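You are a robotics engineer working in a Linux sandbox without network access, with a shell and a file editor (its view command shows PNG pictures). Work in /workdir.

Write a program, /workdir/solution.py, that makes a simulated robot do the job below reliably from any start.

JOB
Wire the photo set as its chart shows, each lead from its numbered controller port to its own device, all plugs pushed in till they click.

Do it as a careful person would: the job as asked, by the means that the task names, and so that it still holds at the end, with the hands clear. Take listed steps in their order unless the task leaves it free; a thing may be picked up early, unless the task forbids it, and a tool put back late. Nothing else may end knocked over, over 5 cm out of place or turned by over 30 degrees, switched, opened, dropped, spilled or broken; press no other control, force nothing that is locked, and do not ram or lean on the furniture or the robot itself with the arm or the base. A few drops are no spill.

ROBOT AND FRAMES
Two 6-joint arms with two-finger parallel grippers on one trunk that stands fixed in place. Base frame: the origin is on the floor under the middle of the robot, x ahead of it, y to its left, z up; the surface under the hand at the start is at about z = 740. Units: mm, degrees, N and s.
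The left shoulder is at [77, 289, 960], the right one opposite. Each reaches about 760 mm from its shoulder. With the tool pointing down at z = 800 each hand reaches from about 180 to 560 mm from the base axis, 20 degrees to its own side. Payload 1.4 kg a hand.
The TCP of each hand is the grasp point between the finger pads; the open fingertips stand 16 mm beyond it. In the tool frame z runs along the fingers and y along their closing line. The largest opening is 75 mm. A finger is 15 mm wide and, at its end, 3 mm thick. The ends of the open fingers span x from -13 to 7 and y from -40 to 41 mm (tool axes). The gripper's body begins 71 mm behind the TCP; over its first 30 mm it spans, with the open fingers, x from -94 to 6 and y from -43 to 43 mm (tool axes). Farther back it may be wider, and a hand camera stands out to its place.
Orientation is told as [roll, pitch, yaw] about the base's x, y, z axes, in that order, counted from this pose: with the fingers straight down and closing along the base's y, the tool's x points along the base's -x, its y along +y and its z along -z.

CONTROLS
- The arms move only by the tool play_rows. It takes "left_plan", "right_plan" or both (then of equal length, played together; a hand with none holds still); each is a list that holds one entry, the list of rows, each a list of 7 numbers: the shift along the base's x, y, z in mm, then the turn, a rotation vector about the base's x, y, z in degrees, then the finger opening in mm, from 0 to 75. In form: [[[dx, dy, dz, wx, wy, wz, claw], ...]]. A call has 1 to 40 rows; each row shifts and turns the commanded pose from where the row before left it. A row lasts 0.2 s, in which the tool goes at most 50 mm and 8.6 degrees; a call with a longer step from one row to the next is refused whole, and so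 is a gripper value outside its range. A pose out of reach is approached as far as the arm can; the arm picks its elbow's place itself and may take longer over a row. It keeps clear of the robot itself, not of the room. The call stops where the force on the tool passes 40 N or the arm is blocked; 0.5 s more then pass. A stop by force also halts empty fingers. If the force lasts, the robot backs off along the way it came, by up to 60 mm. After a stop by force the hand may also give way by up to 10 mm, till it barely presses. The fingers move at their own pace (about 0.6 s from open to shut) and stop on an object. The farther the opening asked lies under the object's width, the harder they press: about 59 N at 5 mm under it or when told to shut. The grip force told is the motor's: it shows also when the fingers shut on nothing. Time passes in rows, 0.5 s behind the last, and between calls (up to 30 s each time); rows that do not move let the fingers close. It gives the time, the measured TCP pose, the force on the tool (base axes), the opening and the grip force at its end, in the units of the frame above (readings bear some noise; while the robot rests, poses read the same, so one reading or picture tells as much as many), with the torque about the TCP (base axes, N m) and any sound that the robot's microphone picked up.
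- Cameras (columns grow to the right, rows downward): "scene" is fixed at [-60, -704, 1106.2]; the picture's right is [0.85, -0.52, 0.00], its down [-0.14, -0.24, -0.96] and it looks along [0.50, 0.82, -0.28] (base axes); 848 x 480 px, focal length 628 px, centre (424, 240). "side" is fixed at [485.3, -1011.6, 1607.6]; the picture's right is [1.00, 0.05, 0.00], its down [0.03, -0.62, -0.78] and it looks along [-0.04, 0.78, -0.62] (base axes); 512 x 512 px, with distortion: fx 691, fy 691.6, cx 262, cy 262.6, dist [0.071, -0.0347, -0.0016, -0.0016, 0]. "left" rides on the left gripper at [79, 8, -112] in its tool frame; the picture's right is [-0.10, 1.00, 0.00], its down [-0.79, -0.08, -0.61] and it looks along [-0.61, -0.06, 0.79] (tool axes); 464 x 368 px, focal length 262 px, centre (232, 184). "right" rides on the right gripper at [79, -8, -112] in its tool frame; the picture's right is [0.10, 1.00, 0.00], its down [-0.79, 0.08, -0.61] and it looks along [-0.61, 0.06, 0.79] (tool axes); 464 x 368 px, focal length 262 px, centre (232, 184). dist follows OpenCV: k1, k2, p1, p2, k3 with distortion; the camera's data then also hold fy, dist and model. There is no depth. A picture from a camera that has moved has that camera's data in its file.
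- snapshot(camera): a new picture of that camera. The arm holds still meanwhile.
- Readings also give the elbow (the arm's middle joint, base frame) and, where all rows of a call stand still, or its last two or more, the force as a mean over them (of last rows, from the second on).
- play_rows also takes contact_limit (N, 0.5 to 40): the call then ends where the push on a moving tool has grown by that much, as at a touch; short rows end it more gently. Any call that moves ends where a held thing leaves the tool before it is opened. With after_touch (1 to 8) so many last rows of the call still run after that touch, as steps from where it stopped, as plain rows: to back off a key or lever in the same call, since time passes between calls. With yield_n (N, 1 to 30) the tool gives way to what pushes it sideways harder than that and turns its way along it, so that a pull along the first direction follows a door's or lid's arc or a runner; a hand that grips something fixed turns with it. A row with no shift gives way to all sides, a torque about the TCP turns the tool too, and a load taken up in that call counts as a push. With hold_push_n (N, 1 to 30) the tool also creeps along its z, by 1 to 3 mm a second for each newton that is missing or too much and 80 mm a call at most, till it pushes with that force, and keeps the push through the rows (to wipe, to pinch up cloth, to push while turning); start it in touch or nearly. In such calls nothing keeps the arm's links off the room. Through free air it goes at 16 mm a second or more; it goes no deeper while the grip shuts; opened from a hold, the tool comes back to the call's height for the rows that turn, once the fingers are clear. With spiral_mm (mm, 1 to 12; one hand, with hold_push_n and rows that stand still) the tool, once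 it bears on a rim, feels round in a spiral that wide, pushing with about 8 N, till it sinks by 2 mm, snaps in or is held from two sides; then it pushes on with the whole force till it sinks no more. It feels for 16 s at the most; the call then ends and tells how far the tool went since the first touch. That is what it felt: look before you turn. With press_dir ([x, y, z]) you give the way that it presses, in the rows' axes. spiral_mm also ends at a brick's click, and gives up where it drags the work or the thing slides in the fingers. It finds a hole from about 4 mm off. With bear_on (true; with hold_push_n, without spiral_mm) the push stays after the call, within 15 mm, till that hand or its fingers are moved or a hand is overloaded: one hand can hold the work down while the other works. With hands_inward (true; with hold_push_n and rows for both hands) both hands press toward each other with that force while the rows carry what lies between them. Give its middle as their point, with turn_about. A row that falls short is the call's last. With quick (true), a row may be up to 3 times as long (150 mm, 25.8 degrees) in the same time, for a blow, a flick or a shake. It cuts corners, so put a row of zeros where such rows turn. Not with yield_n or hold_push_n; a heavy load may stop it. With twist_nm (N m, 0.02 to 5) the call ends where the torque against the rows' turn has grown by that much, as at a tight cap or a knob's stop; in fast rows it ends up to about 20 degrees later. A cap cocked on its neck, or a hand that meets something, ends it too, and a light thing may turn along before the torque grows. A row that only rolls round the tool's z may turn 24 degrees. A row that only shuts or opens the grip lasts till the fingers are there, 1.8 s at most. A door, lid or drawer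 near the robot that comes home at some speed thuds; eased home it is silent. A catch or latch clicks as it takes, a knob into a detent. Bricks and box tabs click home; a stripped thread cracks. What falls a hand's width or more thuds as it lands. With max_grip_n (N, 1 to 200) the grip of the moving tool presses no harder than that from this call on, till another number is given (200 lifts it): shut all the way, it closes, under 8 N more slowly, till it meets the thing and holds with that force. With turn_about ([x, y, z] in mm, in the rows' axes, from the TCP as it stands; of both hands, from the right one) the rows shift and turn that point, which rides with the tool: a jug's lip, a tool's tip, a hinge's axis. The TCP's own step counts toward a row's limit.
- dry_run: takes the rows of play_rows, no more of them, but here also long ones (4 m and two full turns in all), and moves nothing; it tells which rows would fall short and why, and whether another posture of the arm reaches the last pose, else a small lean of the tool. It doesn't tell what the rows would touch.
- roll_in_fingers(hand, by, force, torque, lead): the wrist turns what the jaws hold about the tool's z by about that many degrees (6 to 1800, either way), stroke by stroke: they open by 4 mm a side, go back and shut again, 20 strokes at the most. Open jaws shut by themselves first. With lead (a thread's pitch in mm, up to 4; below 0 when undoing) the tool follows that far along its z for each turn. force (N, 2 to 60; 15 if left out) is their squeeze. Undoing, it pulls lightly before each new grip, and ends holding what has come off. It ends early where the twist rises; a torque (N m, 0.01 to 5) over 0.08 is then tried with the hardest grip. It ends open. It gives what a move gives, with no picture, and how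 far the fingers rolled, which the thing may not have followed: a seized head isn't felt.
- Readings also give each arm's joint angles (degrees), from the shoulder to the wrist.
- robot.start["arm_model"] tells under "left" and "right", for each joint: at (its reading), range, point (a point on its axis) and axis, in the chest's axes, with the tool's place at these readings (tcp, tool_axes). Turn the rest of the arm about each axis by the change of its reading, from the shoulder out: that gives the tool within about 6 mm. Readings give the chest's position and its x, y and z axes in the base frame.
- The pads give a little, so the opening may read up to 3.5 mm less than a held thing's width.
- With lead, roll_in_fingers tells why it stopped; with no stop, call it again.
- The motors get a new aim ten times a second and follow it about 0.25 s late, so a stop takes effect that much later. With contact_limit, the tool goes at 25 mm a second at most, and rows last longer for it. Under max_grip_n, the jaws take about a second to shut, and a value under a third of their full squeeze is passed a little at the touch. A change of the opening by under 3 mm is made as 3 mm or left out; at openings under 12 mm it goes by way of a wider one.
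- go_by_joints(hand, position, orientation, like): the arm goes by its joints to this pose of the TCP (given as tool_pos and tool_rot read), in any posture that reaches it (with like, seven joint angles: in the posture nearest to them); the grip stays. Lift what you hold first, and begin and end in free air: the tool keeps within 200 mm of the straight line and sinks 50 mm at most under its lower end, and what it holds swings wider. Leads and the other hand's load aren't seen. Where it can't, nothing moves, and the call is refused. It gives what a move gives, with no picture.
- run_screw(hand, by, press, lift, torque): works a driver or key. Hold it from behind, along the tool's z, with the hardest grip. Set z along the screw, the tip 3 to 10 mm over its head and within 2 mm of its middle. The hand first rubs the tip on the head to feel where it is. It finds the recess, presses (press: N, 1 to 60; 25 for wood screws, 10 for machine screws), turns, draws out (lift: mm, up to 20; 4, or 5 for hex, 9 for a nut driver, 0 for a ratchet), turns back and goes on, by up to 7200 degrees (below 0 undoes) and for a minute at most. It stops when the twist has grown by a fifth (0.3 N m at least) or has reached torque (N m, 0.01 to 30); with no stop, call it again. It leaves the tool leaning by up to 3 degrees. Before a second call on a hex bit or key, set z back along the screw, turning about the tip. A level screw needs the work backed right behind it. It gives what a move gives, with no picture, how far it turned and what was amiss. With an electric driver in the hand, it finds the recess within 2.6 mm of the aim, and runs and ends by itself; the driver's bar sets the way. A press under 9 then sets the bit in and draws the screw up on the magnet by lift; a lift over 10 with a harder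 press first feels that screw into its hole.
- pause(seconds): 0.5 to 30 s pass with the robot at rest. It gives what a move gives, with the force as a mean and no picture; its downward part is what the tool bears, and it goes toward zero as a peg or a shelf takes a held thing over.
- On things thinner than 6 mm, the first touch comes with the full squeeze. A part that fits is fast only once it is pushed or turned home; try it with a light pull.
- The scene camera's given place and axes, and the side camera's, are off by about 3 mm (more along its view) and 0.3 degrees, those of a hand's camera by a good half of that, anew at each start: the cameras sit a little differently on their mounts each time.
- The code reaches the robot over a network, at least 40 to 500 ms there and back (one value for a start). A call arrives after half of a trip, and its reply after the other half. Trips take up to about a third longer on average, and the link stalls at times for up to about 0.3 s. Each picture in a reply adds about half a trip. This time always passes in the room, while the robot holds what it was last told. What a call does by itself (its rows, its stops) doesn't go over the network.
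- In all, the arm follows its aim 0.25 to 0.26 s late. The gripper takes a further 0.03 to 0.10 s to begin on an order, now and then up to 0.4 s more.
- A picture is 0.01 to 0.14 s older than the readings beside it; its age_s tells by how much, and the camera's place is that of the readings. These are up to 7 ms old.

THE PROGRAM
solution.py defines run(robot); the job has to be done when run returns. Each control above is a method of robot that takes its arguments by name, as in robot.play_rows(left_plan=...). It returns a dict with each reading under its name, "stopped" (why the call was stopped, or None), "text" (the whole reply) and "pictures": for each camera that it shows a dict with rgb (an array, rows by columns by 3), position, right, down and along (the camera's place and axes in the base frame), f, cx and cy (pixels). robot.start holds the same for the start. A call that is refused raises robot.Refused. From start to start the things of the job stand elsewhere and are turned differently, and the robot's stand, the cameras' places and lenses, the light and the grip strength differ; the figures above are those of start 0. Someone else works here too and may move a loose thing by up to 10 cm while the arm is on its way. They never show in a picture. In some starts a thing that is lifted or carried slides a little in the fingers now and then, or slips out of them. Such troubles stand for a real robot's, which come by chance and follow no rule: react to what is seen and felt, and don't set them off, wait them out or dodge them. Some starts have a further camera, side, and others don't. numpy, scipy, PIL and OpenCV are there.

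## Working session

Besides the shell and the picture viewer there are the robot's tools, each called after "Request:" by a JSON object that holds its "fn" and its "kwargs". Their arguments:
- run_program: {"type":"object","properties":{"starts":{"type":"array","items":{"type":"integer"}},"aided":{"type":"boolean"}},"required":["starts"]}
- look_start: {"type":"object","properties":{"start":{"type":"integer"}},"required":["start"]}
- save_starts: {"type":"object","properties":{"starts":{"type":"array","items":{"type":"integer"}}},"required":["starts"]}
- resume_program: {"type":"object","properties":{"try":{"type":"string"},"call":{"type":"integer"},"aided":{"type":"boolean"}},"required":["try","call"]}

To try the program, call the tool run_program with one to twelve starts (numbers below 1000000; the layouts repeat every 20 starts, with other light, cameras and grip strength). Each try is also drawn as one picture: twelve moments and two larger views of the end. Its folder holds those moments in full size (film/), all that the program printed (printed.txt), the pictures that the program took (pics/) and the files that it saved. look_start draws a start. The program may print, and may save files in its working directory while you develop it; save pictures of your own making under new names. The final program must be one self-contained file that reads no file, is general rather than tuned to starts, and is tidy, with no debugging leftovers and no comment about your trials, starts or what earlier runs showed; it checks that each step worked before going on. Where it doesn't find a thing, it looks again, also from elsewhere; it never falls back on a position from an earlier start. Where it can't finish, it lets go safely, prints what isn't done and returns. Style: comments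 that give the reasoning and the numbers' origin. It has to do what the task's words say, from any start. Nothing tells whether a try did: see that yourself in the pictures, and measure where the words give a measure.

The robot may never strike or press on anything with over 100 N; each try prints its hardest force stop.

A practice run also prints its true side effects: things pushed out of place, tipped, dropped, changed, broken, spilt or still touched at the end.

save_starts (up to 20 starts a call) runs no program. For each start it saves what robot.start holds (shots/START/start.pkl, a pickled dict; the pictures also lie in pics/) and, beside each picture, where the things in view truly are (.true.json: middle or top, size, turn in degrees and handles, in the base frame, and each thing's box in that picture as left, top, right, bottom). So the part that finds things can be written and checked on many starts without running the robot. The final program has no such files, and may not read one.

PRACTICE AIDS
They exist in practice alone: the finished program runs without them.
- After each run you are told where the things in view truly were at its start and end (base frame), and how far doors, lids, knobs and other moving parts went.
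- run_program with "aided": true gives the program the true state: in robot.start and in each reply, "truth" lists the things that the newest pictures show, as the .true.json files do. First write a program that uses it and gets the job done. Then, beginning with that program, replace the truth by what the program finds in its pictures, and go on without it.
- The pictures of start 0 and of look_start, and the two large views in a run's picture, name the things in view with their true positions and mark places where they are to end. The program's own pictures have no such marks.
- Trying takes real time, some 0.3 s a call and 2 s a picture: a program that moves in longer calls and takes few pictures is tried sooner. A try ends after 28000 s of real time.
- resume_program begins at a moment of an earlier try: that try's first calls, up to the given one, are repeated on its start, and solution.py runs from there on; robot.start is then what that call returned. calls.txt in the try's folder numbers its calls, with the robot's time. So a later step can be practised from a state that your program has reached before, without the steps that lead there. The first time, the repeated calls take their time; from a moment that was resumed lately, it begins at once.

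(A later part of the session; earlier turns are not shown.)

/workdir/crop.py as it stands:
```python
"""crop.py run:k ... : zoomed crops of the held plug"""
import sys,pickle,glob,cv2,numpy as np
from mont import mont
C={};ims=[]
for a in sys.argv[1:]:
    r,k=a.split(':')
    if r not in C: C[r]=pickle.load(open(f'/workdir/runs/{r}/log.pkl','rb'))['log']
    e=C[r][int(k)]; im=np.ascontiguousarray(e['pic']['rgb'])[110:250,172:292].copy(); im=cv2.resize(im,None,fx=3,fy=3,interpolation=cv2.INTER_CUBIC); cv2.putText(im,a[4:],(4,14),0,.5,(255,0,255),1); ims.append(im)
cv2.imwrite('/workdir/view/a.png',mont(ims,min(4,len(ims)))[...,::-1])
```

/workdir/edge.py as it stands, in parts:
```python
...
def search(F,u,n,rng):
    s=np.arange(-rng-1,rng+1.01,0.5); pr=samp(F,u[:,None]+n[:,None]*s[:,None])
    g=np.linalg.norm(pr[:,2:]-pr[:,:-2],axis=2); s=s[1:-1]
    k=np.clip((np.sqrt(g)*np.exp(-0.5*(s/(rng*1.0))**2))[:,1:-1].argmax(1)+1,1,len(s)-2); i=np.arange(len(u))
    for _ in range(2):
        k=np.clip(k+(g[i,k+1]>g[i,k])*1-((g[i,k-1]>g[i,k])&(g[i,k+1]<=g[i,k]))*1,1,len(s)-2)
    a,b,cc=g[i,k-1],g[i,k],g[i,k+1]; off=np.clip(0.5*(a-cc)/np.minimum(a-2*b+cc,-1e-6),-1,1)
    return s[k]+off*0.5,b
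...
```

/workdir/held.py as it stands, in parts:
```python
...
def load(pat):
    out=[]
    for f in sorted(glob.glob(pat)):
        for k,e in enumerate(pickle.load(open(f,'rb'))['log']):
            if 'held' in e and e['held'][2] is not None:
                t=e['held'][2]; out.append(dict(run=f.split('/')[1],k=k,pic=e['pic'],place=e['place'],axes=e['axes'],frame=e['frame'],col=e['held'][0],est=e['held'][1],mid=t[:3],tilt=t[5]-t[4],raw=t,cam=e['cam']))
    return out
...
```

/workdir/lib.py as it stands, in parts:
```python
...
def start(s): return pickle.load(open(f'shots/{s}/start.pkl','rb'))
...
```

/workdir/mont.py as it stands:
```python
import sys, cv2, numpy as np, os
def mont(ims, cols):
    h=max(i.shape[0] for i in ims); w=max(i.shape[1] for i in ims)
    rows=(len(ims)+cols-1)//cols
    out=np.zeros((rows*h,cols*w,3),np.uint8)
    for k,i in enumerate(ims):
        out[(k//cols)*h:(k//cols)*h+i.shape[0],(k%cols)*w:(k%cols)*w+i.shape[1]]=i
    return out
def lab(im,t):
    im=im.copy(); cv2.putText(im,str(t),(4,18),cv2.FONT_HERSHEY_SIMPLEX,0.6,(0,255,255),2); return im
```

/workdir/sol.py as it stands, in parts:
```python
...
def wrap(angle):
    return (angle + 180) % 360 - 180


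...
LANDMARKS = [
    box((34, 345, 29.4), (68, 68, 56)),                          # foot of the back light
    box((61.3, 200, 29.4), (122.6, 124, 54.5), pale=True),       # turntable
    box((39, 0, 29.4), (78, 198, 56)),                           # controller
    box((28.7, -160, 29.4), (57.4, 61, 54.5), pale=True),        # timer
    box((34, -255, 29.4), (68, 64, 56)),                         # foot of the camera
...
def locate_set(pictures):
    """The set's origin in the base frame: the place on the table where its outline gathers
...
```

View /workdir/view/a.png

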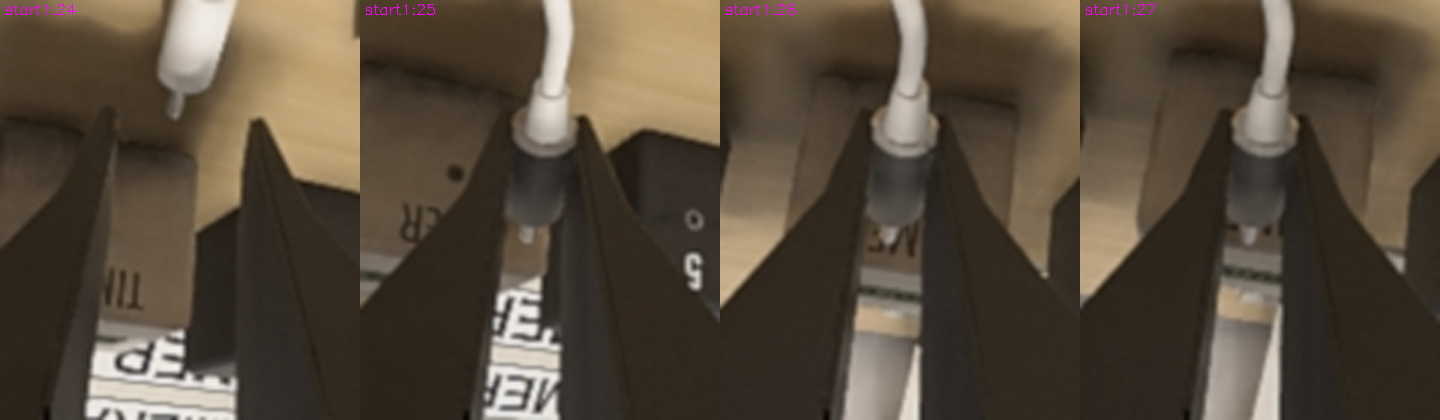

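```bash
cd /workdir; cat t19.py; for s in 13 9 3; do echo == $s; grep "SURVEY" runs/014_start$s/out.txt | sed 's/.*{/{/'; grep "found\|FAILED" runs/014_start$s/out.txt | sed 's/  */ /g' | cut -c1-150 | head -14; done
```

```text
from vv import *
import time,json,glob
class F: pass
for s in range(20):
    st=pickle.load(open(f'shots/{s}/start.pkl','rb')); R=F(); R.start=st; o=locate_set(st['pictures']); o=np.array([540 if o[0]>515 else 490,min((-130,-80,-30,20,70),key=lambda v:abs(v-o[1])),740.])
    T={}
    for f in glob.glob(f'shots/{s}/pics/*.true.json'):
        j=json.load(open(f)); j=j if isinstance(j,list) else j.get('things',j)
        for t in j:
            if 'plug' in t['name']: T[tuple(t['centre'])]=t
    H={side:Hand(R,side,o) for side in('left','right')}; out=[]; t0=time.time()
    for t in T.values():
        c=t['name'].split()[0]; h=H['left' if c in('red','yellow') else 'right']; a=np.radians(t['yaw']+90); p=Plug(np.r_[(t['centre']-o)[:2],5.75],np.array([np.cos(a),np.sin(a),0]),1)
        g=h.plan_grasp(p,42 if c=='green' else 35)
        if g is None or abs(wrap(g[3]-heading(p)))>1 or g[4]: out.append((c,p.middle[:2].round().astype(int).tolist(),round(heading(p)),None if g is None else (round(wrap(g[3]-heading(p))),int(g[4]))))
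    st_=[(n[:4],)+tuple(int(v) for v in H['left' if SOCKETS[n].y>20 else 'right'].stance(n,TILTS)) for n in ('back light','timer','camera','main light')]
    ab=[n for n in SOCKETS if (h:=H['left' if SOCKETS[n].y>20 else 'right']) and (abs((p:=h.above(mouth(n)))[3])!=80 or p[0]!=-85)]
    print(s,o[:2],out,st_ if s<6 else [x for x in st_ if x[3]<9],ab,round(time.time()-t0,1))
== 13
{'yellow': [-34.0, 258.0], 'red': [-232.0, -2.0], 'blue': [-198.0, -168.0], 'green': [-71.0, 70.0], 'white': [-29.0, -288.0]}
{'yellow': [-75.0, 269.0], 'red': [-232.0, -1.0], 'white': [-35.0, -17.0]}
40/23 found white [ -30.5 -284.7 5.8] 120.83 0.86 [ -30. -285.7 6. 120. 0. ]
40/23 found white [ -66.5 -306.1 5.8] 120.83 0.85 [ -66. -306.7 6. 120. 0. ]
43/27 found white [ -31. -284.7 5.8] 121.33 0.87 [ -30. -285.7 6. 120. 0. ]
43/27 found white [ -67.1 -306.2 5.8] 121.33 0.85 [ -66. -306.7 6. 120. 0. ]
46/31 found white [ -31. -284.5 5.8] 120.83 0.87 [ -30. -285.7 6. 120. 0. ]
46/31 found white [ -67.2 -306. 5.8] 120.83 0.85 [ -66. -306.7 6. 120. 0. ]
49/35 found white [ -67. -306.4 5.8] 120.83 0.86 [ -66. -306.7 6. 120. 0. ]
49/35 found white [ -30.6 -285. 5.8] 120.83 0.85 [ -30. -285.7 6. 120. 0. ]
52/39 found white [ -30.9 -284.6 5.8] 120.5 0.87 [ -30. -285.7 6. 120. 0. ]
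52/39 found white [ -67. -306.2 5.8] 120.83 0.84 [ -66. -306.7 6. 120. 0. ]
56/43 found white [ -30.7 -284.9 5.8] 121.33 0.86 [ -30. -285.7 6. 120. 0. ]
56/43 found white [ -66.9 -306.3 5.8] 120.83 0.84 [ -66. -306.7 6. 120. 0. ]
59/47 found white [ -30.7 -284.8 5.8] 120.83 0.85 [ -30. -285.7 6. 120. 0. ]
59/47 found white [ -67. -306. 5.8] 120.83 0.84 [ -66. -306.7 6. 120. 0. ]
== 9
{'yellow': [-121.0, 151.0], 'red': [-198.0, 26.0], 'blue': [-205.0, -139.0], 'green': [-85.0, 160.0], 'white': [-128.0, -260.0]}
{'yellow': [-121.0, 151.0], 'red': [-198.0, 26.0], 'green': [-43.0, 156.0], 'white': [-77.0, -102.0]}
45/24 found white [ -85.3 -261.2 5.8] 88.67 0.85 [ -85.1 -262. 6. 88. 0. ]
45/24 found white [-127.6 -259.5 5.8] 89.17 0.82 [-127.1 -260. 6. 88. 0. ]
108/54 found white [ -77.1 -218.4 5.8] 96.67 0.74 [ -76.2 -220. 6. -83. 0. ]
108/54 found white [-101.7 -126.7 5.8] -67.5 0.51 [ -76.2 -220. 6. -83. 0. ]
181/86 found white [ -62.2 -118.4 5.8] -49.5 0.54 [ -49.9 -118.7 10. 124. -12. ]
181/86 found white [-86. -85.8 5.8] 121.0 0.46 [ -49.9 -118.7 10. 124. -12. ]
184/88 found white [ -43. -135. 5.8] -32.67 0.45 [ -49.9 -118.7 10. 124. -12. ]
188/90 found white [-95.2 -56.9 5.8] 69.67 0.49 [ -49.9 -118.7 10. 124. -12. ]
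190/92 found white [ -40.9 -131.8 5.8] 145.17 0.54 [ -49.9 -118.7 10. 124. -12. ]
190/92 found white [ -60.1 -113.6 5.8] -43.17 0.52 [ -49.9 -118.7 10. 124. -12. ]
190/92 found white [-97.8 -65.7 5.8] 98.33 0.49 [ -49.9 -118.7 10. 124. -12. ]
190/92 found white [ 2.1 -145. 5.8] -5.33 0.48 [ -13. -160. 30. 0. 0.]
190/92 found white [-81.1 -80.1 5.8] -101.0 0.46 [ -49.9 -118.7 10. 124. -12. ]
190/92 travel right [-165. -70. 165. 40. 0. -5.] 2 -inf miss [ -59. -262.5 30.9 -39.5 0.5 8.5] FAILED
== 3
{'red': [-187.0, 99.0], 'blue': [-157.0, -101.0], 'green': [-35.0, 41.0], 'white': [-44.0, -268.0]}
{'yellow': [-111.0, 189.0], 'red': [-230.0, 98.0], 'blue': [-45.0, -35.0], 'green': [-44.0, -59.0], 'white': [-18.0, -227.0]}
37/23 found white [ -44.9 -267. 5.8] 128.83 0.9 [ -43.7 -267.6 6. 129. 0. ]
37/23 found white [ -77. -293.5 5.8] 128.83 0.87 [ -76.7 -293.6 6. 129. 0. ]
40/27 found white [ -78. -292.6 5.8] 128.33 0.89 [ -76.7 -293.6 6. 129. 0. ]
40/27 found white [ -45.4 -266.1 5.8] 129.17 0.69 [ -43.7 -267.6 6. 129. 0. ]
42/31 found white [ -77.6 -292.7 5.8] 128.83 0.89 [ -76.7 -293.6 6. 129. 0. ]
42/31 found white [ -44.9 -266.4 5.8] 128.83 0.89 [ -43.7 -267.6 6. 129. 0. ]
45/35 found white [ -77.4 -292.9 5.8] 128.83 0.88 [ -76.7 -293.6 6. 129. 0. ]
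45/35 found white [ -45.1 -266.3 5.8] 129.17 0.74 [ -43.7 -267.6 6. 129. 0. ]
48/39 found white [ -77.5 -292.8 5.8] 128.67 0.88 [ -76.7 -293.6 6. 129. 0. ]
48/39 found white [ -44.4 -266.8 5.8] 128.33 0.81 [ -43.7 -267.6 6. 129. 0. ]
50/43 found white [ -77.8 -292.8 5.8] 129.17 0.88 [ -76.7 -293.6 6. 129. 0. ]
50/43 found white [ -44.7 -266.8 5.8] 128.33 0.75 [ -43.7 -267.6 6. 129. 0. ]
53/47 found white [ -77.7 -292.4 5.8] 128.33 0.87 [ -76.7 -293.6 6. 129. 0. ]
53/47 found white [ -45. -266.3 5.8] 129.67 0.76 [ -43.7 -267.6 6. 129. 0. ]
```

```bash
cd /workdir; cat > lays.py <<'E'
from vv import *
import json,glob
LAY={}
for s in range(20):
    st=pickle.load(open(f'shots/{s}/start.pkl','rb')); o=locate_set(st['pictures']); o=np.array([540 if o[0]>515 else 490,min((-130,-80,-30,20,70),key=lambda v:abs(v-o[1])),740.])
    T={}
    for f in glob.glob(f'shots/{s}/pics/*.true.json'):
        j=json.load(open(f)); j=j if isinstance(j,list) else j.get('things',j)
        for t in j:
            if 'plug' in t['name'] or 'lead' in t['name']: T[t['name'],tuple(t['centre'])]=t
    LAY[s]=dict(o=o,start={k:v for k,v in st.items()},plugs=[(t['name'].split()[0],np.array(t['centre'])-o,wrap(t['yaw']+90)) for t in T.values() if 'plug' in t['name']],leads={t['name'].split()[0]:np.array(t['centre'])-o for t in T.values() if 'lead' in t['name']})
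pickle.dump(LAY,open('lays.pkl','wb'))
C=dict(red=(0,0,255),yellow=(0,200,220),blue=(255,80,0),green=(0,160,0),white=(120,120,120))
ims=[]
for s,L in LAY.items():
    k=0.33; im=np.full((135,380,3),255,np.uint8); P=lambda p:(int(190-p[1]*k),int(35-p[0]*k))
    for b in LANDMARKS[:6]: cv2.rectangle(im,P(b.middle-b.half),P(b.middle+b.half),(60,60,60),1)
    for c,p,h in L['plugs']:
        d=np.array([np.cos(np.radians(h)),np.sin(np.radians(h)),0]); cv2.line(im,P(p-13*d),P(p+13*d),C[c],4); cv2.line(im,P(p),P(p+28*d),(0,0,0),1)
        if c in L['leads']:
            m=np.mean([q for cc,q,_ in L['plugs'] if cc==c],0); ln=dict(white=330,yellow=370,green=500,red=600,blue=620)[c]/2-20; cv2.line(im,P(p),P(p-ln*d),C[c],1)
    cv2.circle(im,P([-240,-L['o'][1]]),3,(255,0,255),-1)
    cv2.putText(im,f"{s} x{L['o'][0]:.0f} y{L['o'][1]:.0f}",(2,12),0,.42,(255,0,255),1); cv2.rectangle(im,(0,0),(379,134),(200,200,200),1); ims.append(im)
cv2.imwrite('view/a.png',np.vstack([np.hstack(ims[i:i+4]) for i in range(0,20,4)]))
E
python lays.py
```

```text
(no output)
```

View /workdir/view/a.png

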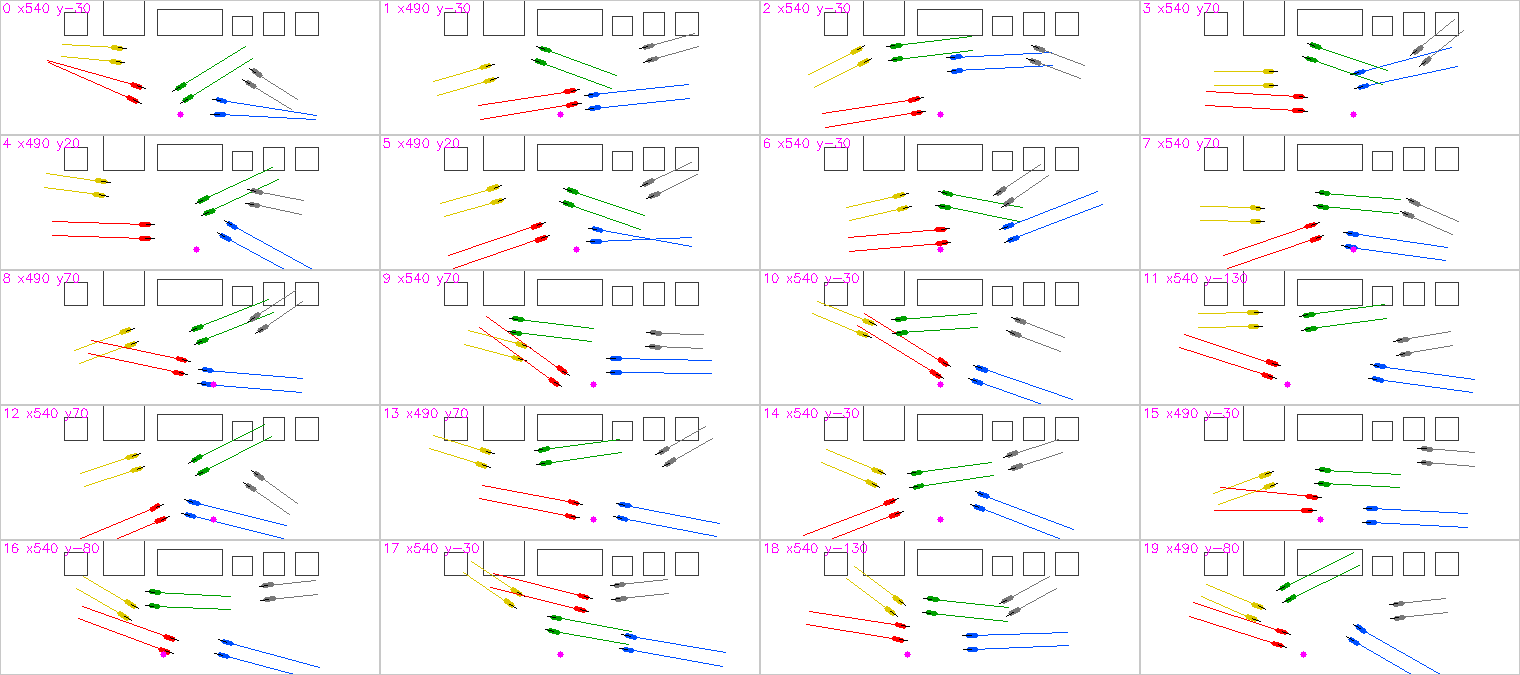

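```bash
cd /workdir; cat > cr.py <<'E'
import sys,re,pickle,cv2,numpy as np
from mont import mont
ims=[]
for r in sys.argv[1:]:
    L=pickle.load(open(f'runs/{r}/log.pkl','rb'))['log']; k=None; cr=0; st=0
    for l in open(f'runs/{r}/out.txt'):
        m=re.search(r'#(\d+) +look',l)
        if m: k=int(m.group(1))
        if ' crowd ' in l: cr=float(l.split()[-1]); kc=k; st=0
        if 'GRIP' in l and cr>15: st=1; g=l.split()[2]
        if ' held ' in l and st:
            st+=1
            if st==3:
                for kk,t in((kc,f'{r[4:]} #{kc} cr{cr:.0f}'),(k,f'#{k} g{g}')):
                    im=np.ascontiguousarray(L[kk]['pic']['rgb'])[20:230,112:352].copy(); cv2.putText(im,t,(4,14),0,.45,(255,0,255),1); ims.append(im)
                st=0; cr=0
cv2.imwrite('view/a.png',mont(ims,6)[...,::-1])
E
python cr.py 014_start0 014_start1 014_start3 014_start13
```

```text
(no output)
```

View /workdir/view/a.png

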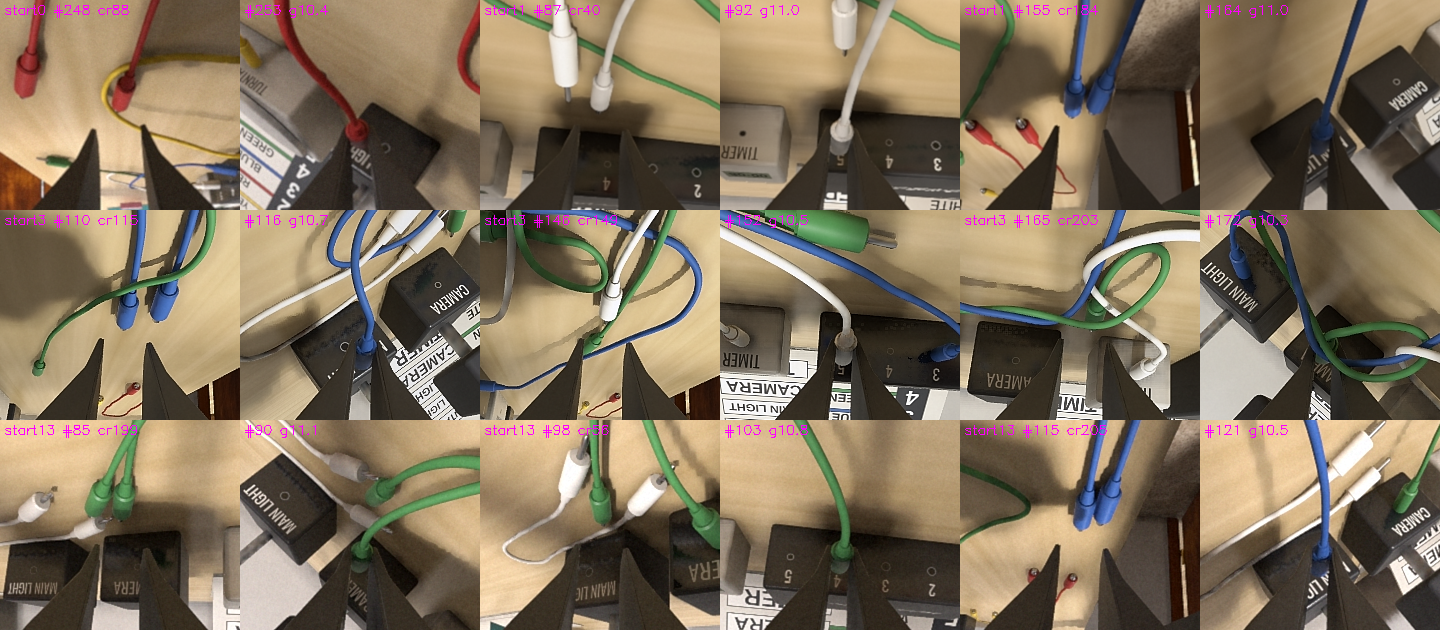

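```bash
cd /workdir; grep -B1 held runs/014_start0/out.txt | grep "/402 #"; awk -F'[/ ]' '($2>=403 && $2<=424)' runs/014_start0/out.txt | grep "TOUCH\|SWEEP\|PUSH" | sed 's/  */ /g'; python crop.py 014_start3:205 014_start0:$(grep "/402 #" runs/014_start0/out.txt | grep -o "#[0-9]*" | tr -d '#') 014_start3:152 014_start3:247
cat > sw2.py <<'E'
import sys,re,numpy as np
for f in sys.argv[1:]:
    seq=[]
    for l in open(f):
        t,l=(l.split(' ',1)+[''])[:2]; w=l.replace('[',' ').replace(']',' ').replace(',',' ').split()
        if not w: continue
        if w[0]=='TOUCH': seq.append(dict(t=t,n=''.join(w[1:-4]),face=np.array(w[-3:],float),s=[],p=[]))
        elif w[0]=='SWEEP': seq[-1]['s'].append(np.array(w[2:5],float)); op=True
        elif w[0]=='RESULT': op=False
        elif w[0]=='PUSH' and op: seq[-1]['p'].append((float(w[2]),'snap' in l,max(abs(float(x)) for x in w[-4:-1])))
        elif w[0]=='STOPPED' and op: seq[-1]['p'].append((np.nan,False,0))
    for q in seq:
        s=np.array(q['s']).reshape(-1,3); f0=np.median(np.r_[q['face'][0],s[:-1,0]])
        dx=s[:,0]-f0; hi=[f"{i}:{dx[i]:.1f}/{s[i,2]:.0f}" for i in range(len(s)-1) if dx[i]>1.8 or abs(s[i,2])<7]
        print(f[9:-8],q['t'].split('/')[1],q['n'][:5],len(s),' '.join(hi),f"| last {dx[-1]:.1f} y{s[-1,1]:.0f} z{s[-1,2]:.0f}" if len(s) else '', ' '.join(f"{p[0]-f0:.1f}"+'!'*p[1] for p in q['p']))
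E
python sw2.py runs/014_start{0,3,9,13}/out.txt
```

```text
638/402 #76   look 145 166 rings 3 shift [ 3.2  1.4  2.1 -0.   0.4  0.7]
643/405 TOUCH port 3 0.0 [ 2.4 -3.3 13.1]
645/406 SWEEP -3.6 [ 2.1 -4.2 -11.3]
647/407 SWEEP -2.4 [ 2.6 -2.8 8.9]
648/408 SWEEP -1.2 [ 1.9 -5.8 -11.2]
650/409 SWEEP -0.0 [ 1.9 -2.2 6.9]
652/410 SWEEP 1.2 [ 1.8 -1.5 -11.8]
654/411 SWEEP 2.4 [ 2.4 2.2 10.4]
656/412 SWEEP 3.6 [ 3.7 2.8 -2.5]
658/413 SWEEP 4.8 [2.2 4.8 3.9]
662/414 PUSH 6 [5.5 2.3 3.1] [-0.8 -0.4 0.3] [5.4, 9.9, -0.9] 10.1
667/415 PUSH 11 [5.6 1.4 2.2] [-1. -0.3 -0.7] [1.2, 10.2, -2.1] 10.1
671/416 PUSH 15 [4.9 0.6 1.6] [-1.1 -0.6 -1. ] [-0.7, 12.5, -2.2] 10.1
676/417 PUSH 19 [4.4 0.1 0.9] [-1.7 -0. -0.9] [-8.4, 8.2, -5.6] 10.1
681/418 PUSH 22 [ 4.2 -0.4 0.7] [-1.7 -0.4 -1.2] [-3.6, 15.5, -2.9] 10.1
685/419 PUSH 25 [ 4. -0.9 0.2] [-1.9 -0.1 -1.1] [-12.9, 9.2, -5.3] 10.1
690/420 PUSH 27 [ 3.7 -1.3 0.2] [-2.4 0. -1.3] [-11.7, 12.1, -6.9] 10.1
694/421 PUSH 27 [ 4.1 -1.2 0.4] [-2.4 -0.1 -1. ] [-6.4, 15.2, -4.0] 10.1
start0 37 timer 9  | last 0.9 y6 z-0 
start0 52 timer 10 8:3.2/-7 | last 3.8 y5 z-1 6.0 7.1 7.7 8.9!
start0 86 port5 8 3:-0.6/6 5:-0.7/7 6:0.8/-3 | last -0.6 y7 z8 
start0 100 port5 12 6:2.5/-8 | last -0.2 y6 z8 
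start0 118 port5 14 6:2.5/-6 8:3.9/-6 10:3.0/-6 | last -0.3 y9 z8 
start0 173 port5 8 6:3.0/-3 | last 3.1 y5 z-1 6.1 7.1 7.2 8.2 9.6!
start0 262 camer 10 0:4.0/-6 6:3.3/-7 8:3.8/-6 | last -0.3 y7 z9 
start0 278 camer 13 6:4.1/-5 8:6.0/-3 | last 0.2 y6 z-12 
start0 297 camer 11 6:6.8/-3 8:6.2/-3 | last 4.9 y2 z1 4.6 7.6 nan
start0 379 mainl 3  | last 2.2 y-0 z1 2.5 3.0 3.1 6.2!
start0 405 port3 8 3:-0.4/7 6:1.5/-2 | last -0.0 y5 z4 3.2 3.3 2.7 2.2 2.0 1.8 1.5 1.8
start0 757 turnt 2 0:1.3/-3 | last 2.4 y-1 z3 2.3 2.5 3.5!
start0 786 port1 1  | last 2.2 y-3 z2 3.3 3.6 4.0 5.9!
start0 831 backl 7 5:2.0/10 | last 2.5 y2 z5 3.2 3.3 2.8 4.6!
start0 862 port2 2 0:1.3/0 | last 2.1 y-3 z6 2.5 2.9 4.0 5.3!
start3 102 camer 11 0:3.7/-5 8:3.3/-4 | last -0.6 y7 z-17 
start3 119 camer 12 0:3.6/-5 8:2.2/-6 | last -0.3 y7 z13 
start3 137 camer 15 8:2.4/-6 | last -0.4 y8 z-13 
start3 350 mainl 4 2:2.9/-2 | last 3.5 y-1 z1 3.9 5.3 6.5!
start3 376 port3 2 0:1.1/-1 | last 1.7 y-1 z5 3.8 4.7 7.7!
start3 433 timer 9  | last 4.6 y4 z1 9.5 12.5!
start3 505 port5 8  | last -0.2 y5 z11 
start3 519 port5 9 6:2.3/-5 7:0.0/5 | last 2.4 y0 z-2 4.0 5.4 8.8 16.0!
start3 695 port4 2 0:1.7/-0 | last 0.2 y-1 z6 4.3 6.8 8.5 11.4!
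start3 838 camer 8 6:2.7/-8 | last -0.2 y6 z10 
start3 852 camer 12 10:2.3/-8 | last -0.2 y7 z8 
start3 978 port4 1  | last -0.5 y-8 z5 0.2 -0.5 -1.0 -1.7 -2.2 -2.4
start3 992 port4 4 0:-0.2/2 2:-0.5/-1 | last -1.6 y-9 z5 0.3 -0.2
start3 1005 port4 1  | last -0.1 y-8 z3 0.2 -0.5 -1.0 -1.6 -2.0 nan 3.6
start3 1300 turnt 4 2:2.2/-0 | last 2.8 y0 z3 2.8 1.9 1.5 2.0 2.2!
start3 1329 port1 3 1:1.1/5 | last 3.6 y-0 z0 4.6 6.8!
start3 1354 backl 8 1:0.8/6 3:0.2/7 | last 1.1 y6 z6 
start3 1368 backl 10 8:0.9/-1 | last 1.8 y4 z2 3.9 4.6 6.0 7.3!
start3 1402 port2 3 1:1.4/4 | last 1.7 y-1 z1 3.3 3.7 4.6 5.4!
start9 38 timer 7 3:0.2/7 | last 5.6 y2 z-0 8.3 10.2 11.6!
start9 67 port5 1  | last 2.7 y-2 z6 2.8 3.0 2.2 1.4 0.7 0.0 nan 6.2
start9 182 mainl 3  | last 3.2 y-1 z1 3.3 3.5 5.9!
start9 208 port3 3 1:0.3/1 | last 0.1 y-3 z-7 0.1 -0.5
start9 220 port3 2 0:1.5/-3 | last 2.3 y-1 z0 3.4 6.9!
start9 618 turnt 5 3:2.3/9 | last 2.1 y1 z3 2.0 0.6 -0.4 -1.5 -1.1 nan 13.0!
start9 662 port1 5 1:0.8/6 3:1.9/9 | last 1.7 y1 z3 1.8 0.3 -0.9 -2.0 -2.6 nan 7.8
start13 105 camer 9 6:3.9/-2 | last -0.4 y7 z-16 
start13 120 camer 12 8:4.2/-1 | last 0.1 y10 z10 
start13 138 camer 13 8:3.9/-1 | last -0.1 y7 z-14 
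start13 288 camer 8 6:4.6/1 | last 4.2 y4 z4 7.0 8.0 9.1 11.5!
start13 337 port4 4 2:6.5/-1 | last 7.2 y-0 z2 9.3 12.2!
start13 410 mainl 4 2:2.5/-2 | last 2.7 y-1 z1 2.8 2.6 3.3 4.9!
start13 438 port3 2 0:0.8/-0 | last 0.9 y-1 z3 2.4 3.8 4.5 6.9!
start13 784 backl 8  | last 1.4 y5 z4 
start13 798 backl 9 7:0.0/6 | last 1.8 y3 z1 2.8 3.3 3.3 5.1 6.1!
start13 832 port2 3  | last 1.6 y-0 z2 2.4 2.3 2.0 4.8!
```

View /workdir/view/a.png

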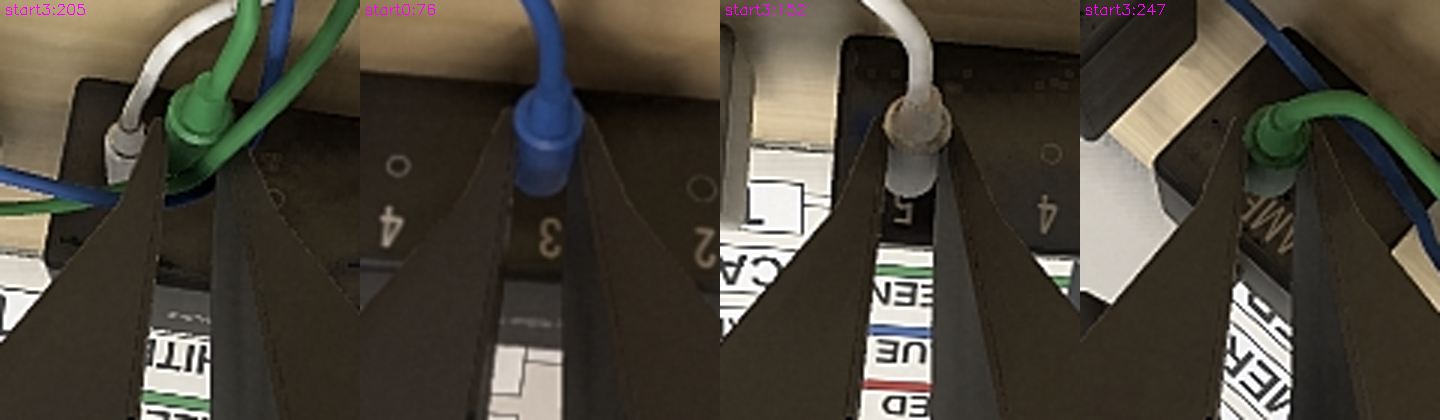

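```bash
cd /workdir; grep -h -B3 -A2 "STOPPED" runs/014_start9/out.txt | sed 's/  */ /g' | cut -c1-190 | grep -v "move"; grep -h -B2 -A1 "STOPPED" runs/014_start0/out.txt | sed 's/  */ /g' | cut -c1-190; ls runs/014_start9; sed -n '628,632p' runs/014_start9/calls.txt | cut -c1-400; awk -F'[/ ]' '($2>=676 && $2<=692)' runs/014_start9/out.txt | grep "GRIP\|SEATED\|PUSH" | sed 's/  */ /g'
```

```text
153/72 PUSH 19 [ 0.3 -7.2 8.2] [-0.8 -0.8 -0.6] [-0.7, 13.2, 0.1] 10.6
158/73 PUSH 22 [-0.4 -7.8 8.2] [-1. -0.6 -0.7] [-2.7, 13.4, -1.6] 10.6
163/74 PUSH 25 [-1.1 -8.2 8.4] [-1.4 -0.9 -1.2] [-6.1, 13.3, -1.6] 10.6
166/75 STOPPED stopped in row 11 (right hand): the force on the tool passed its limit at 40 N (the readin [-1.7, 0.5, 0.3]
166/75 PUSH 27 [ 5.1 -4.9 12.3] [-1.6 -0.6 -2.1] [-1.7, 0.5, 0.3] 10.6
--
1037/626 PUSH 15 [-0.8 0. 3.7] [ 0. -0.2 -1.8] [1.9, -1.0, -5.7] 10.6
1042/627 PUSH 19 [-1.9 0.4 3.4] [-0.2 -0.1 -1.9] [-0.3, -1.2, -6.3] 10.6
1046/628 PUSH 22 [-1.5 0.5 3. ] [-0.2 -0.4 -1.7] [-4.4, -0.2, -8.2] 10.2
1052/629 STOPPED stopped in row 20 (left hand): the arm was blocked; the commanded pose is now the measured [3.2, -0.6, -1.0]
1052/629 PUSH 25 [12.6 0.9 6.2] [ 0.6 -0.4 1.8] snap [3.2, -0.6, -1.0] 10.2
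--
1130/670 PUSH 15 [-0.3 3.2 4.7] [ 0.3 0.5 -1.6] [-0.3, -3.0, -2.4] 10.6
1135/671 PUSH 19 [-1.4 3.7 4.3] [ 0.3 0.7 -2. ] [-1.0, -3.8, -3.1] 10.6
1139/672 PUSH 22 [-2. 4.3 4.4] [ 0.5 0.9 -1.6] [-2.4, -4.2, -5.1] 10.6
1145/673 STOPPED stopped in row 20 (left hand): the arm was blocked; the commanded pose is now the measured [1.5, -1.7, -1.9]
1145/673 PUSH 25 [8.4 3.5 6.6] [0.7 0.4 0.9] [1.5, -1.7, -1.9] 10.6
504/310 PUSH 11 [ 7.6 1.6 -1.7] [ 0.5 0.4 -1. ] [1.5, 2.2, -8.3] 10.1
506/311 move [ -43.3 -252. 31.5 0.5 -34.6 46.2] miss [25. 2.8 3.1 -3.7 3.2 6.5] 
508/313 STOPPED stopped in row 5 (right hand): the force on the tool passed its limit at 40 N (the reading [-3.4, -4.1, 2.9]
508/313 travel right [ -85. -249.2 30.8 -3.2 0. 52.6] 0 3.3 miss [ 62.2 1. 5.5 0.2 -18.9 2.9] FAILED
calls.txt
film
film.png
log.pkl
out.txt
pics
printed.txt
solution.py
628 1046.4 s play_rows
629 1051.9 s play_rows
630 1053.4 s play_rows
631 1054.6 s play_rows
632 1056.2 s play_rows
1154/679 SEATED yellow port 1 5.5 0.87 [-19. 81. 30. -2. 0.]
1166/685 GRIP 11.2 53.2 [-15.6 80.5 31.6 0.8 -0.5 35.8]
1170/686 PUSH 6 [6. 1.3 2.1] [-0.1 -0.3 -0.9] [3.4, -3.1, -1.9] 10.9
1175/687 PUSH 11 [6.3 1.9 1.4] [ 0.2 0. -1. ] [1.2, -3.3, -3.7] 10.9
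1180/688 PUSH 15 [7.8 2.9 0.8] [ 0.2 -0.8 -1.1] snap [1.9, -3.6, -7.6] 10.9
```

```bash
cd /workdir; cat > pf.py <<'E'
import sys,re,numpy as np,collections
np.set_printoptions(precision=1,suppress=True,linewidth=200)
for f in sys.argv[1:]:
    D=collections.defaultdict(list); side=''; stop=False
    for l in open(f):
        t,l=(l.split(' ',1)+[''])[:2]; w=l.replace('[',' ').replace(']',' ').replace(',',' ').split()
        if not w: continue
        if w[0]=='SURVEY': side=w[1]
        if w[0]=='PUSH' and not stop and 'snap' not in l: D[side,int(w[1])].append([float(x) for x in w[-4:-1]]+[float(x) for x in w[5:8]])
        stop=w[0]=='STOPPED'
    for s in('right','left'): print(f[9:-8],s,' '.join(f"{k[1]}:{np.mean(v,0)[:3].round().astype(int).tolist()}".replace(' ','') for k,v in sorted(D.items()) if k[0]==s))
E
python pf.py runs/014_start{0,1,3,9,13}/out.txt; cat runs/014_start9/printed.txt | head -20; grep -h "blocked" runs/0*/out.txt | cut -c1-330 | head -5; grep -h "passed its" runs/0*/out.txt | cut -c1-400 | sort -k3 | awk 'length>200' | head -3
```

```text
start0 right 6:[2,5,-2] 11:[-2,6,-3] 15:[-5,8,-3] 19:[-6,8,-6] 22:[-4,16,-3] 25:[-13,9,-5] 27:[-9,14,-5]
start0 left 6:[2,-1,-3] 11:[-2,-2,-3] 15:[-3,-2,-2]
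start1 right 6:[2,5,-3] 11:[-3,6,-3] 15:[-3,7,-5] 19:[-7,7,-6] 22:[-15,6,-3] 25:[-15,8,-4]
start1 left 6:[-2,0,-1] 11:[-6,0,-4]
start3 right 6:[3,9,-1] 11:[0,11,-1] 15:[-2,13,-2] 19:[-3,14,-3] 22:[-5,15,-3] 25:[-7,15,-2]
start3 left 6:[2,2,-3] 11:[-1,2,-3] 15:[-2,3,-5] 19:[-5,0,-7]
start9 right 6:[3,10,0] 11:[1,10,-1] 15:[1,12,1] 19:[-1,13,0] 22:[-3,13,-2] 25:[-6,13,-2]
start9 left 6:[4,-2,-2] 11:[3,-2,-2] 15:[1,-2,-4] 19:[-1,-2,-5] 22:[-3,-2,-7]
start13 right 6:[0,8,-1] 11:[-4,8,-2] 15:[-6,9,-2]
start13 left 6:[2,2,-2] 11:[-1,2,-4] 15:[-5,2,-4] 19:[-6,9,-5]
Not done: the white lead is not home in the port 5.
Not done: the green lead is not home in the camera.
Not done: the green lead is not home in the port 4.
Not done: the blue lead is not home in the port 3.
Not done: the red lead is not home in the back light.
Not done: the red lead is not home in the port 2.
PUSH 33 T [ 8.6 -0.8  4.4] rot [-0.1  1.1  0.3] e [ -3.   -4.2 -10.  -27.5   6.8  -1.2] I [-0.1  0.2 -1.1  1.7 -0.5 -1.2] F [0.0, 0.5, -0.7] stopped in row 3 (right hand): the arm was blocked; the commanded pose is now the measured one [('stops so far', 1), ('stopped in row 3 (right hand)', 'the arm was blocked; the commanded po
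 228.6 [ 686.2 -371.1  787. ] err [-189.9   31.2    2.6] [  2.1  17.5 -18.6] dq [-3.48, -7.79, 17.1, 1.66, 0.13, 17.17] F [1.2, -1.8, 1.8] stopped in row 10 (right hand): the arm was blocked (hand on something outside); the commanded pose is now the measured one 
39/23 STOPPED stopped in row 17 (right hand): the arm was blocked; the commanded pose is now the measured one
50/28 STOPPED stopped in row 5 (right hand): the arm was blocked (forearm on something outside); the commanded pose is now the measured one
61/33 STOPPED stopped in row 5 (right hand): the arm was blocked (forearm on something outside); the commanded pose is now the measured one
```

```bash
cd /workdir; cat > pf2.py <<'E'
import sys,pickle,numpy as np
np.set_printoptions(precision=1,suppress=True,linewidth=200)
for r in sys.argv[1:]:
    L=pickle.load(open(f'runs/{r}/log.pkl','rb'))['log']
    for s in('right','left'):
        for nm,f in(('held',lambda e:'held' in e),('free',lambda e:'seated' in e)):
            F=np.array([e['read'][s+'_contact_force'] for e in L if e['cam']==s and f(e)]); print(r,s,nm,len(F),F.mean(0),F.std(0))
print(L[50]['read'])
E
python pf2.py 014_start9 014_start0; grep -h "^PUSH\| PUSH" runs/00[89]*/out.txt runs/010*/out.txt | cut -c1-170 | sed 's/  */ /g' | head -24
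```

```text
014_start9 right held 9 [-2.6 -1.6 -1.6] [5.1 5.3 3.1]
014_start9 right free 26 [ 1.5  0.5 -0.1] [8.6 6.4 1.5]
014_start9 left held 4 [-4.6  1.1 -1.3] [4.  1.7 2.2]
014_start9 left free 19 [-2.7  0.5 -0.6] [8.6 4.2 1. ]
014_start0 right held 20 [-0.7  0.  -2. ] [4.3 3.1 2.6]
014_start0 right free 37 [-0.3  0.2 -0.6] [10.   6.2  1.2]
014_start0 left held 8 [-3.6  1.7 -1.7] [3.  3.3 2.9]
014_start0 left free 5 [ 1.8 -0.5 -0.2] [9.9 7.8 1.7]
{'stopped': None, 't': 470.1, 'left_tool_pos': [294.4, 456.7, 942.0], 'left_tool_rot': [0.5, -11.3, -0.7], 'left_contact_force': [0.0, -0.1, 1.0], 'left_moment': [-0.02, 0.03, 0.0], 'left_finger_gap': 75.0, 'left_grip_force': 0.0, 'left_joint angles': [-32.3, 1.7, 0.0, 110.5, 58.0, 84.3, -32.4], 'left_elbow': [84.1, 315.0, 1224.0], 'right_tool_pos': [471.7, -285.6, 798.3], 'right_tool_rot': [-45.0, -35.6, 31.6], 'right_contact_force': [4.5, 2.4, -3.4], 'right_moment': [0.08, -0.12, -0.14], 'right_finger_gap': 10.4, 'right_grip_force': 49.1, 'right_joint angles': [16.9, 30.4, 0.0, 132.2, -27.7, 125.4, -14.7], 'right_elbow': [206.9, -254.8, 1188.1], "right joints allow a turn about the tool's z of": [140.0, -100.0], 'chest position': [0.1, 0.0, 960.1], 'chest axes': [[1.0, 0.0, 0.0], [0.0, 1.0, 0.0], [0.0, 0.0, 1.0]]}
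PUSH 6 T [ 7.6 -2.4 3.3] rot [ 0.4 -1.2 -0.2] e [-0.7 -1.4 0.4 -6. 2.7 0.8] I [ 0.1 -0.8 2.3 -3. 0.3 0.7] F [3.4, 5.1, 1.4] []
PUSH 9 T [ 8.5 -3.4 3.6] rot [ 0.4 -1.3 -0.5] e [-1.5 -0.9 -2.7 -5.9 3.3 0.3] I [-0. -0.4 1. -1.3 0. 0.6] F [-12.9, -2.2, -2.5] []
PUSH 12 T [ 9.1 -4. 4.1] rot [ 0.5 -0.9 -0.5] e [-2.1 -1. -4.3 -7.2 4.4 -0.2] I [-0.2 -0. -0.2 0.4 -0.4 0.3] F [-16.4, -4.3, -3.8] []
PUSH 15 T [ 9.8 -4.6 4.6] rot [ 0.2 -0.3 -0.5] e [-2.6 -1.4 -4.9 -9.6 5.5 -0.6] I [-0.2 0.3 -1.2 1.7 -0.6 -0. ] F [-20.8, -3.8, -4.9] []
PUSH 18 T [11.3 -5.1 4.9] rot [ 0.1 0. -0.6] e [ -3.1 -2. -5. -12.4 6.6 -1. ] I [-0.3 0.3 -1.4 2. -0.8 -0.4] F [-21.8, -3.7, -6.3] []
PUSH 21 T [12.9 -5.7 5.8] rot [ 0.3 0. -0.5] e [ -3.5 -2.2 -5.7 -14.9 7.9 -1.3] I [-0.3 0.3 -1.3 1.9 -1. -0.9] F [-21.3, -2.1, -5.4] []
PUSH 24 T [13.7 -6.2 6.2] rot [ 0.1 -0.1 -0.2] e [ -4.1 -2.5 -6.8 -16.9 9. -1.4] I [-0.3 0.3 -1.3 1.8 -1. -1.2] F [-27.2, -2.4, -7.7] []
PUSH 27 T [14.4 -6.8 6.7] rot [ 0. -0.1 -0.1] e [ -4.6 -2.8 -7.5 -19.2 10.1 -1.5] I [-0.3 0.3 -1.4 1.9 -1. -1.4] F [-30.5, -4.2, -8.5] []
PUSH 30 T [15.4 -7.1 7.1] rot [ 0. 0. -0.1] e [ -5.1 -3.2 -8. -21.7 11.3 -1.6] I [-0.3 0.3 -1.4 2. -1. -1.4] F [-32.1, -3.0, -7.6] []
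PUSH 33 T [16.1 -7.8 7.8] rot [-0. 0.1 -0.2] e [ -5.5 -3.5 -8.6 -24.4 12.4 -1.8] I [-0.3 0.3 -1.4 2. -1.1 -1.5] F [-35.2, -2.9, -7.9] []
PUSH 6 T [ 4.7 -0.3 3.2] rot [ 0.3 -0.6 0.1] e [-0.1 -1. -0.2 -6.8 2.1 0.6] I [ 0.2 -0.4 1.6 -2.5 0.5 0.5] F [3.5, 0.9, 0.5] []
PUSH 9 T [ 5.5 -0.5 4. ] rot [ 0.4 -1.1 0. ] e [-0.4 -1. -2.8 -7.1 2.8 0.6] I [ 0.2 -0.2 1. -1.5 0.6 0.5] F [-5.9, 0.3, -1.9] []
PUSH 12 T [ 6.2 -0.9 4.5] rot [ 0.4 -1.1 -0.3] e [-0.6 -1.2 -4.7 -7.9 3.4 0.3] I [ 0.3 0. -0.1 0.1 0.8 0.5] F [-13.5, -2.7, -7.7] []
PUSH 15 T [ 7. -1.4 5.1] rot [ 0.3 -0.5 -0.3] e [ -0.9 -1.5 -5.7 -10.2 4. 0.1] I [ 0.3 0.3 -1.1 1.7 0.7 0.3] F [-15.3, -1.0, -6.3] []
PUSH 18 T [ 7.7 -1.6 5.7] rot [-0. 0.4 -0.4] e [ -1.2 -2.1 -5.8 -13.9 4.5 -0.2] I [ 0.2 0.4 -1.6 2.5 0.6 0.1] F [-17.8, -2.3, -6.3] []
PUSH 21 T [ 8.6 -1.9 6.2] rot [ 0. 0.2 -0.4] e [ -1.4 -2.5 -6.5 -16.6 5. -0.4] I [ 0.2 0.3 -1.2 1.9 0.6 -0.2] F [-19.7, -0.1, -7.7] []
PUSH 24 T [ 9.5 -2. 6.8] rot [-0.1 0.1 -0.4] e [ -1.8 -3. -7.2 -19.3 5.4 -0.7] I [ 0.2 0.2 -1. 1.6 0.4 -0.5] F [-20.8, -1.5, -9.0] []
PUSH 27 T [11.3 -2.3 7.5] rot [-0.1 -0.2 -0.4] e [ -2.1 -3.4 -8. -21.7 5.7 -0.9] I [ 0.1 0.2 -0.9 1.4 0.2 -0.7] F [-22.9, -0.9, -10.2] []
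PUSH 30 T [13.1 -2.8 7.9] rot [-0.2 -0.1 -0.3] e [ -2.4 -3.8 -8.8 -24.2 6. -1.1] I [-0. 0.2 -1. 1.7 -0.1 -1. ] F [-28.1, -0.6, -8.9] []
PUSH 33 T [ 8.6 -0.8 4.4] rot [-0.1 1.1 0.3] e [ -3. -4.2 -10. -27.5 6.8 -1.2] I [-0.1 0.2 -1.1 1.7 -0.5 -1.2] F [0.0, 0.5, -0.7] stopped in row 3 (right hand)
PUSH 5 T [ 5.7 -2.6 1.7] rot [-1.1 1.5 0.5] e [-1. -0.6 0.2 -7. 2. 0.3] F [-0.2, 2.8, 0.8] [-0.02, 0.25, 0.1] 
PUSH 10 T [10.2 -3.7 2.5] rot [-1. -0. -1.] e [-2. -1.3 -1.3 -9.3 2.8 -0.7] F [-6.0, 2.7, -1.0] [-0.14, 0.17, -0.1] 
PUSH 15 T [12.9 -4.6 3.3] rot [-1. -0.3 -1.2] e [ -2.6 -2.1 -2.1 -13.1 4.8 -0.7] F [-12.0, 2.3, -1.5] [-0.09, 0.23, -0.11] 
PUSH 20 T [16.1 -5.4 4.6] rot [-0.6 -1. -1.6] e [ -3.2 -2.6 -3.5 -16.1 6.8 -0.9] F [-12.4, 3.7, -3.5] [-0.06, 0.25, -0.04] 
```

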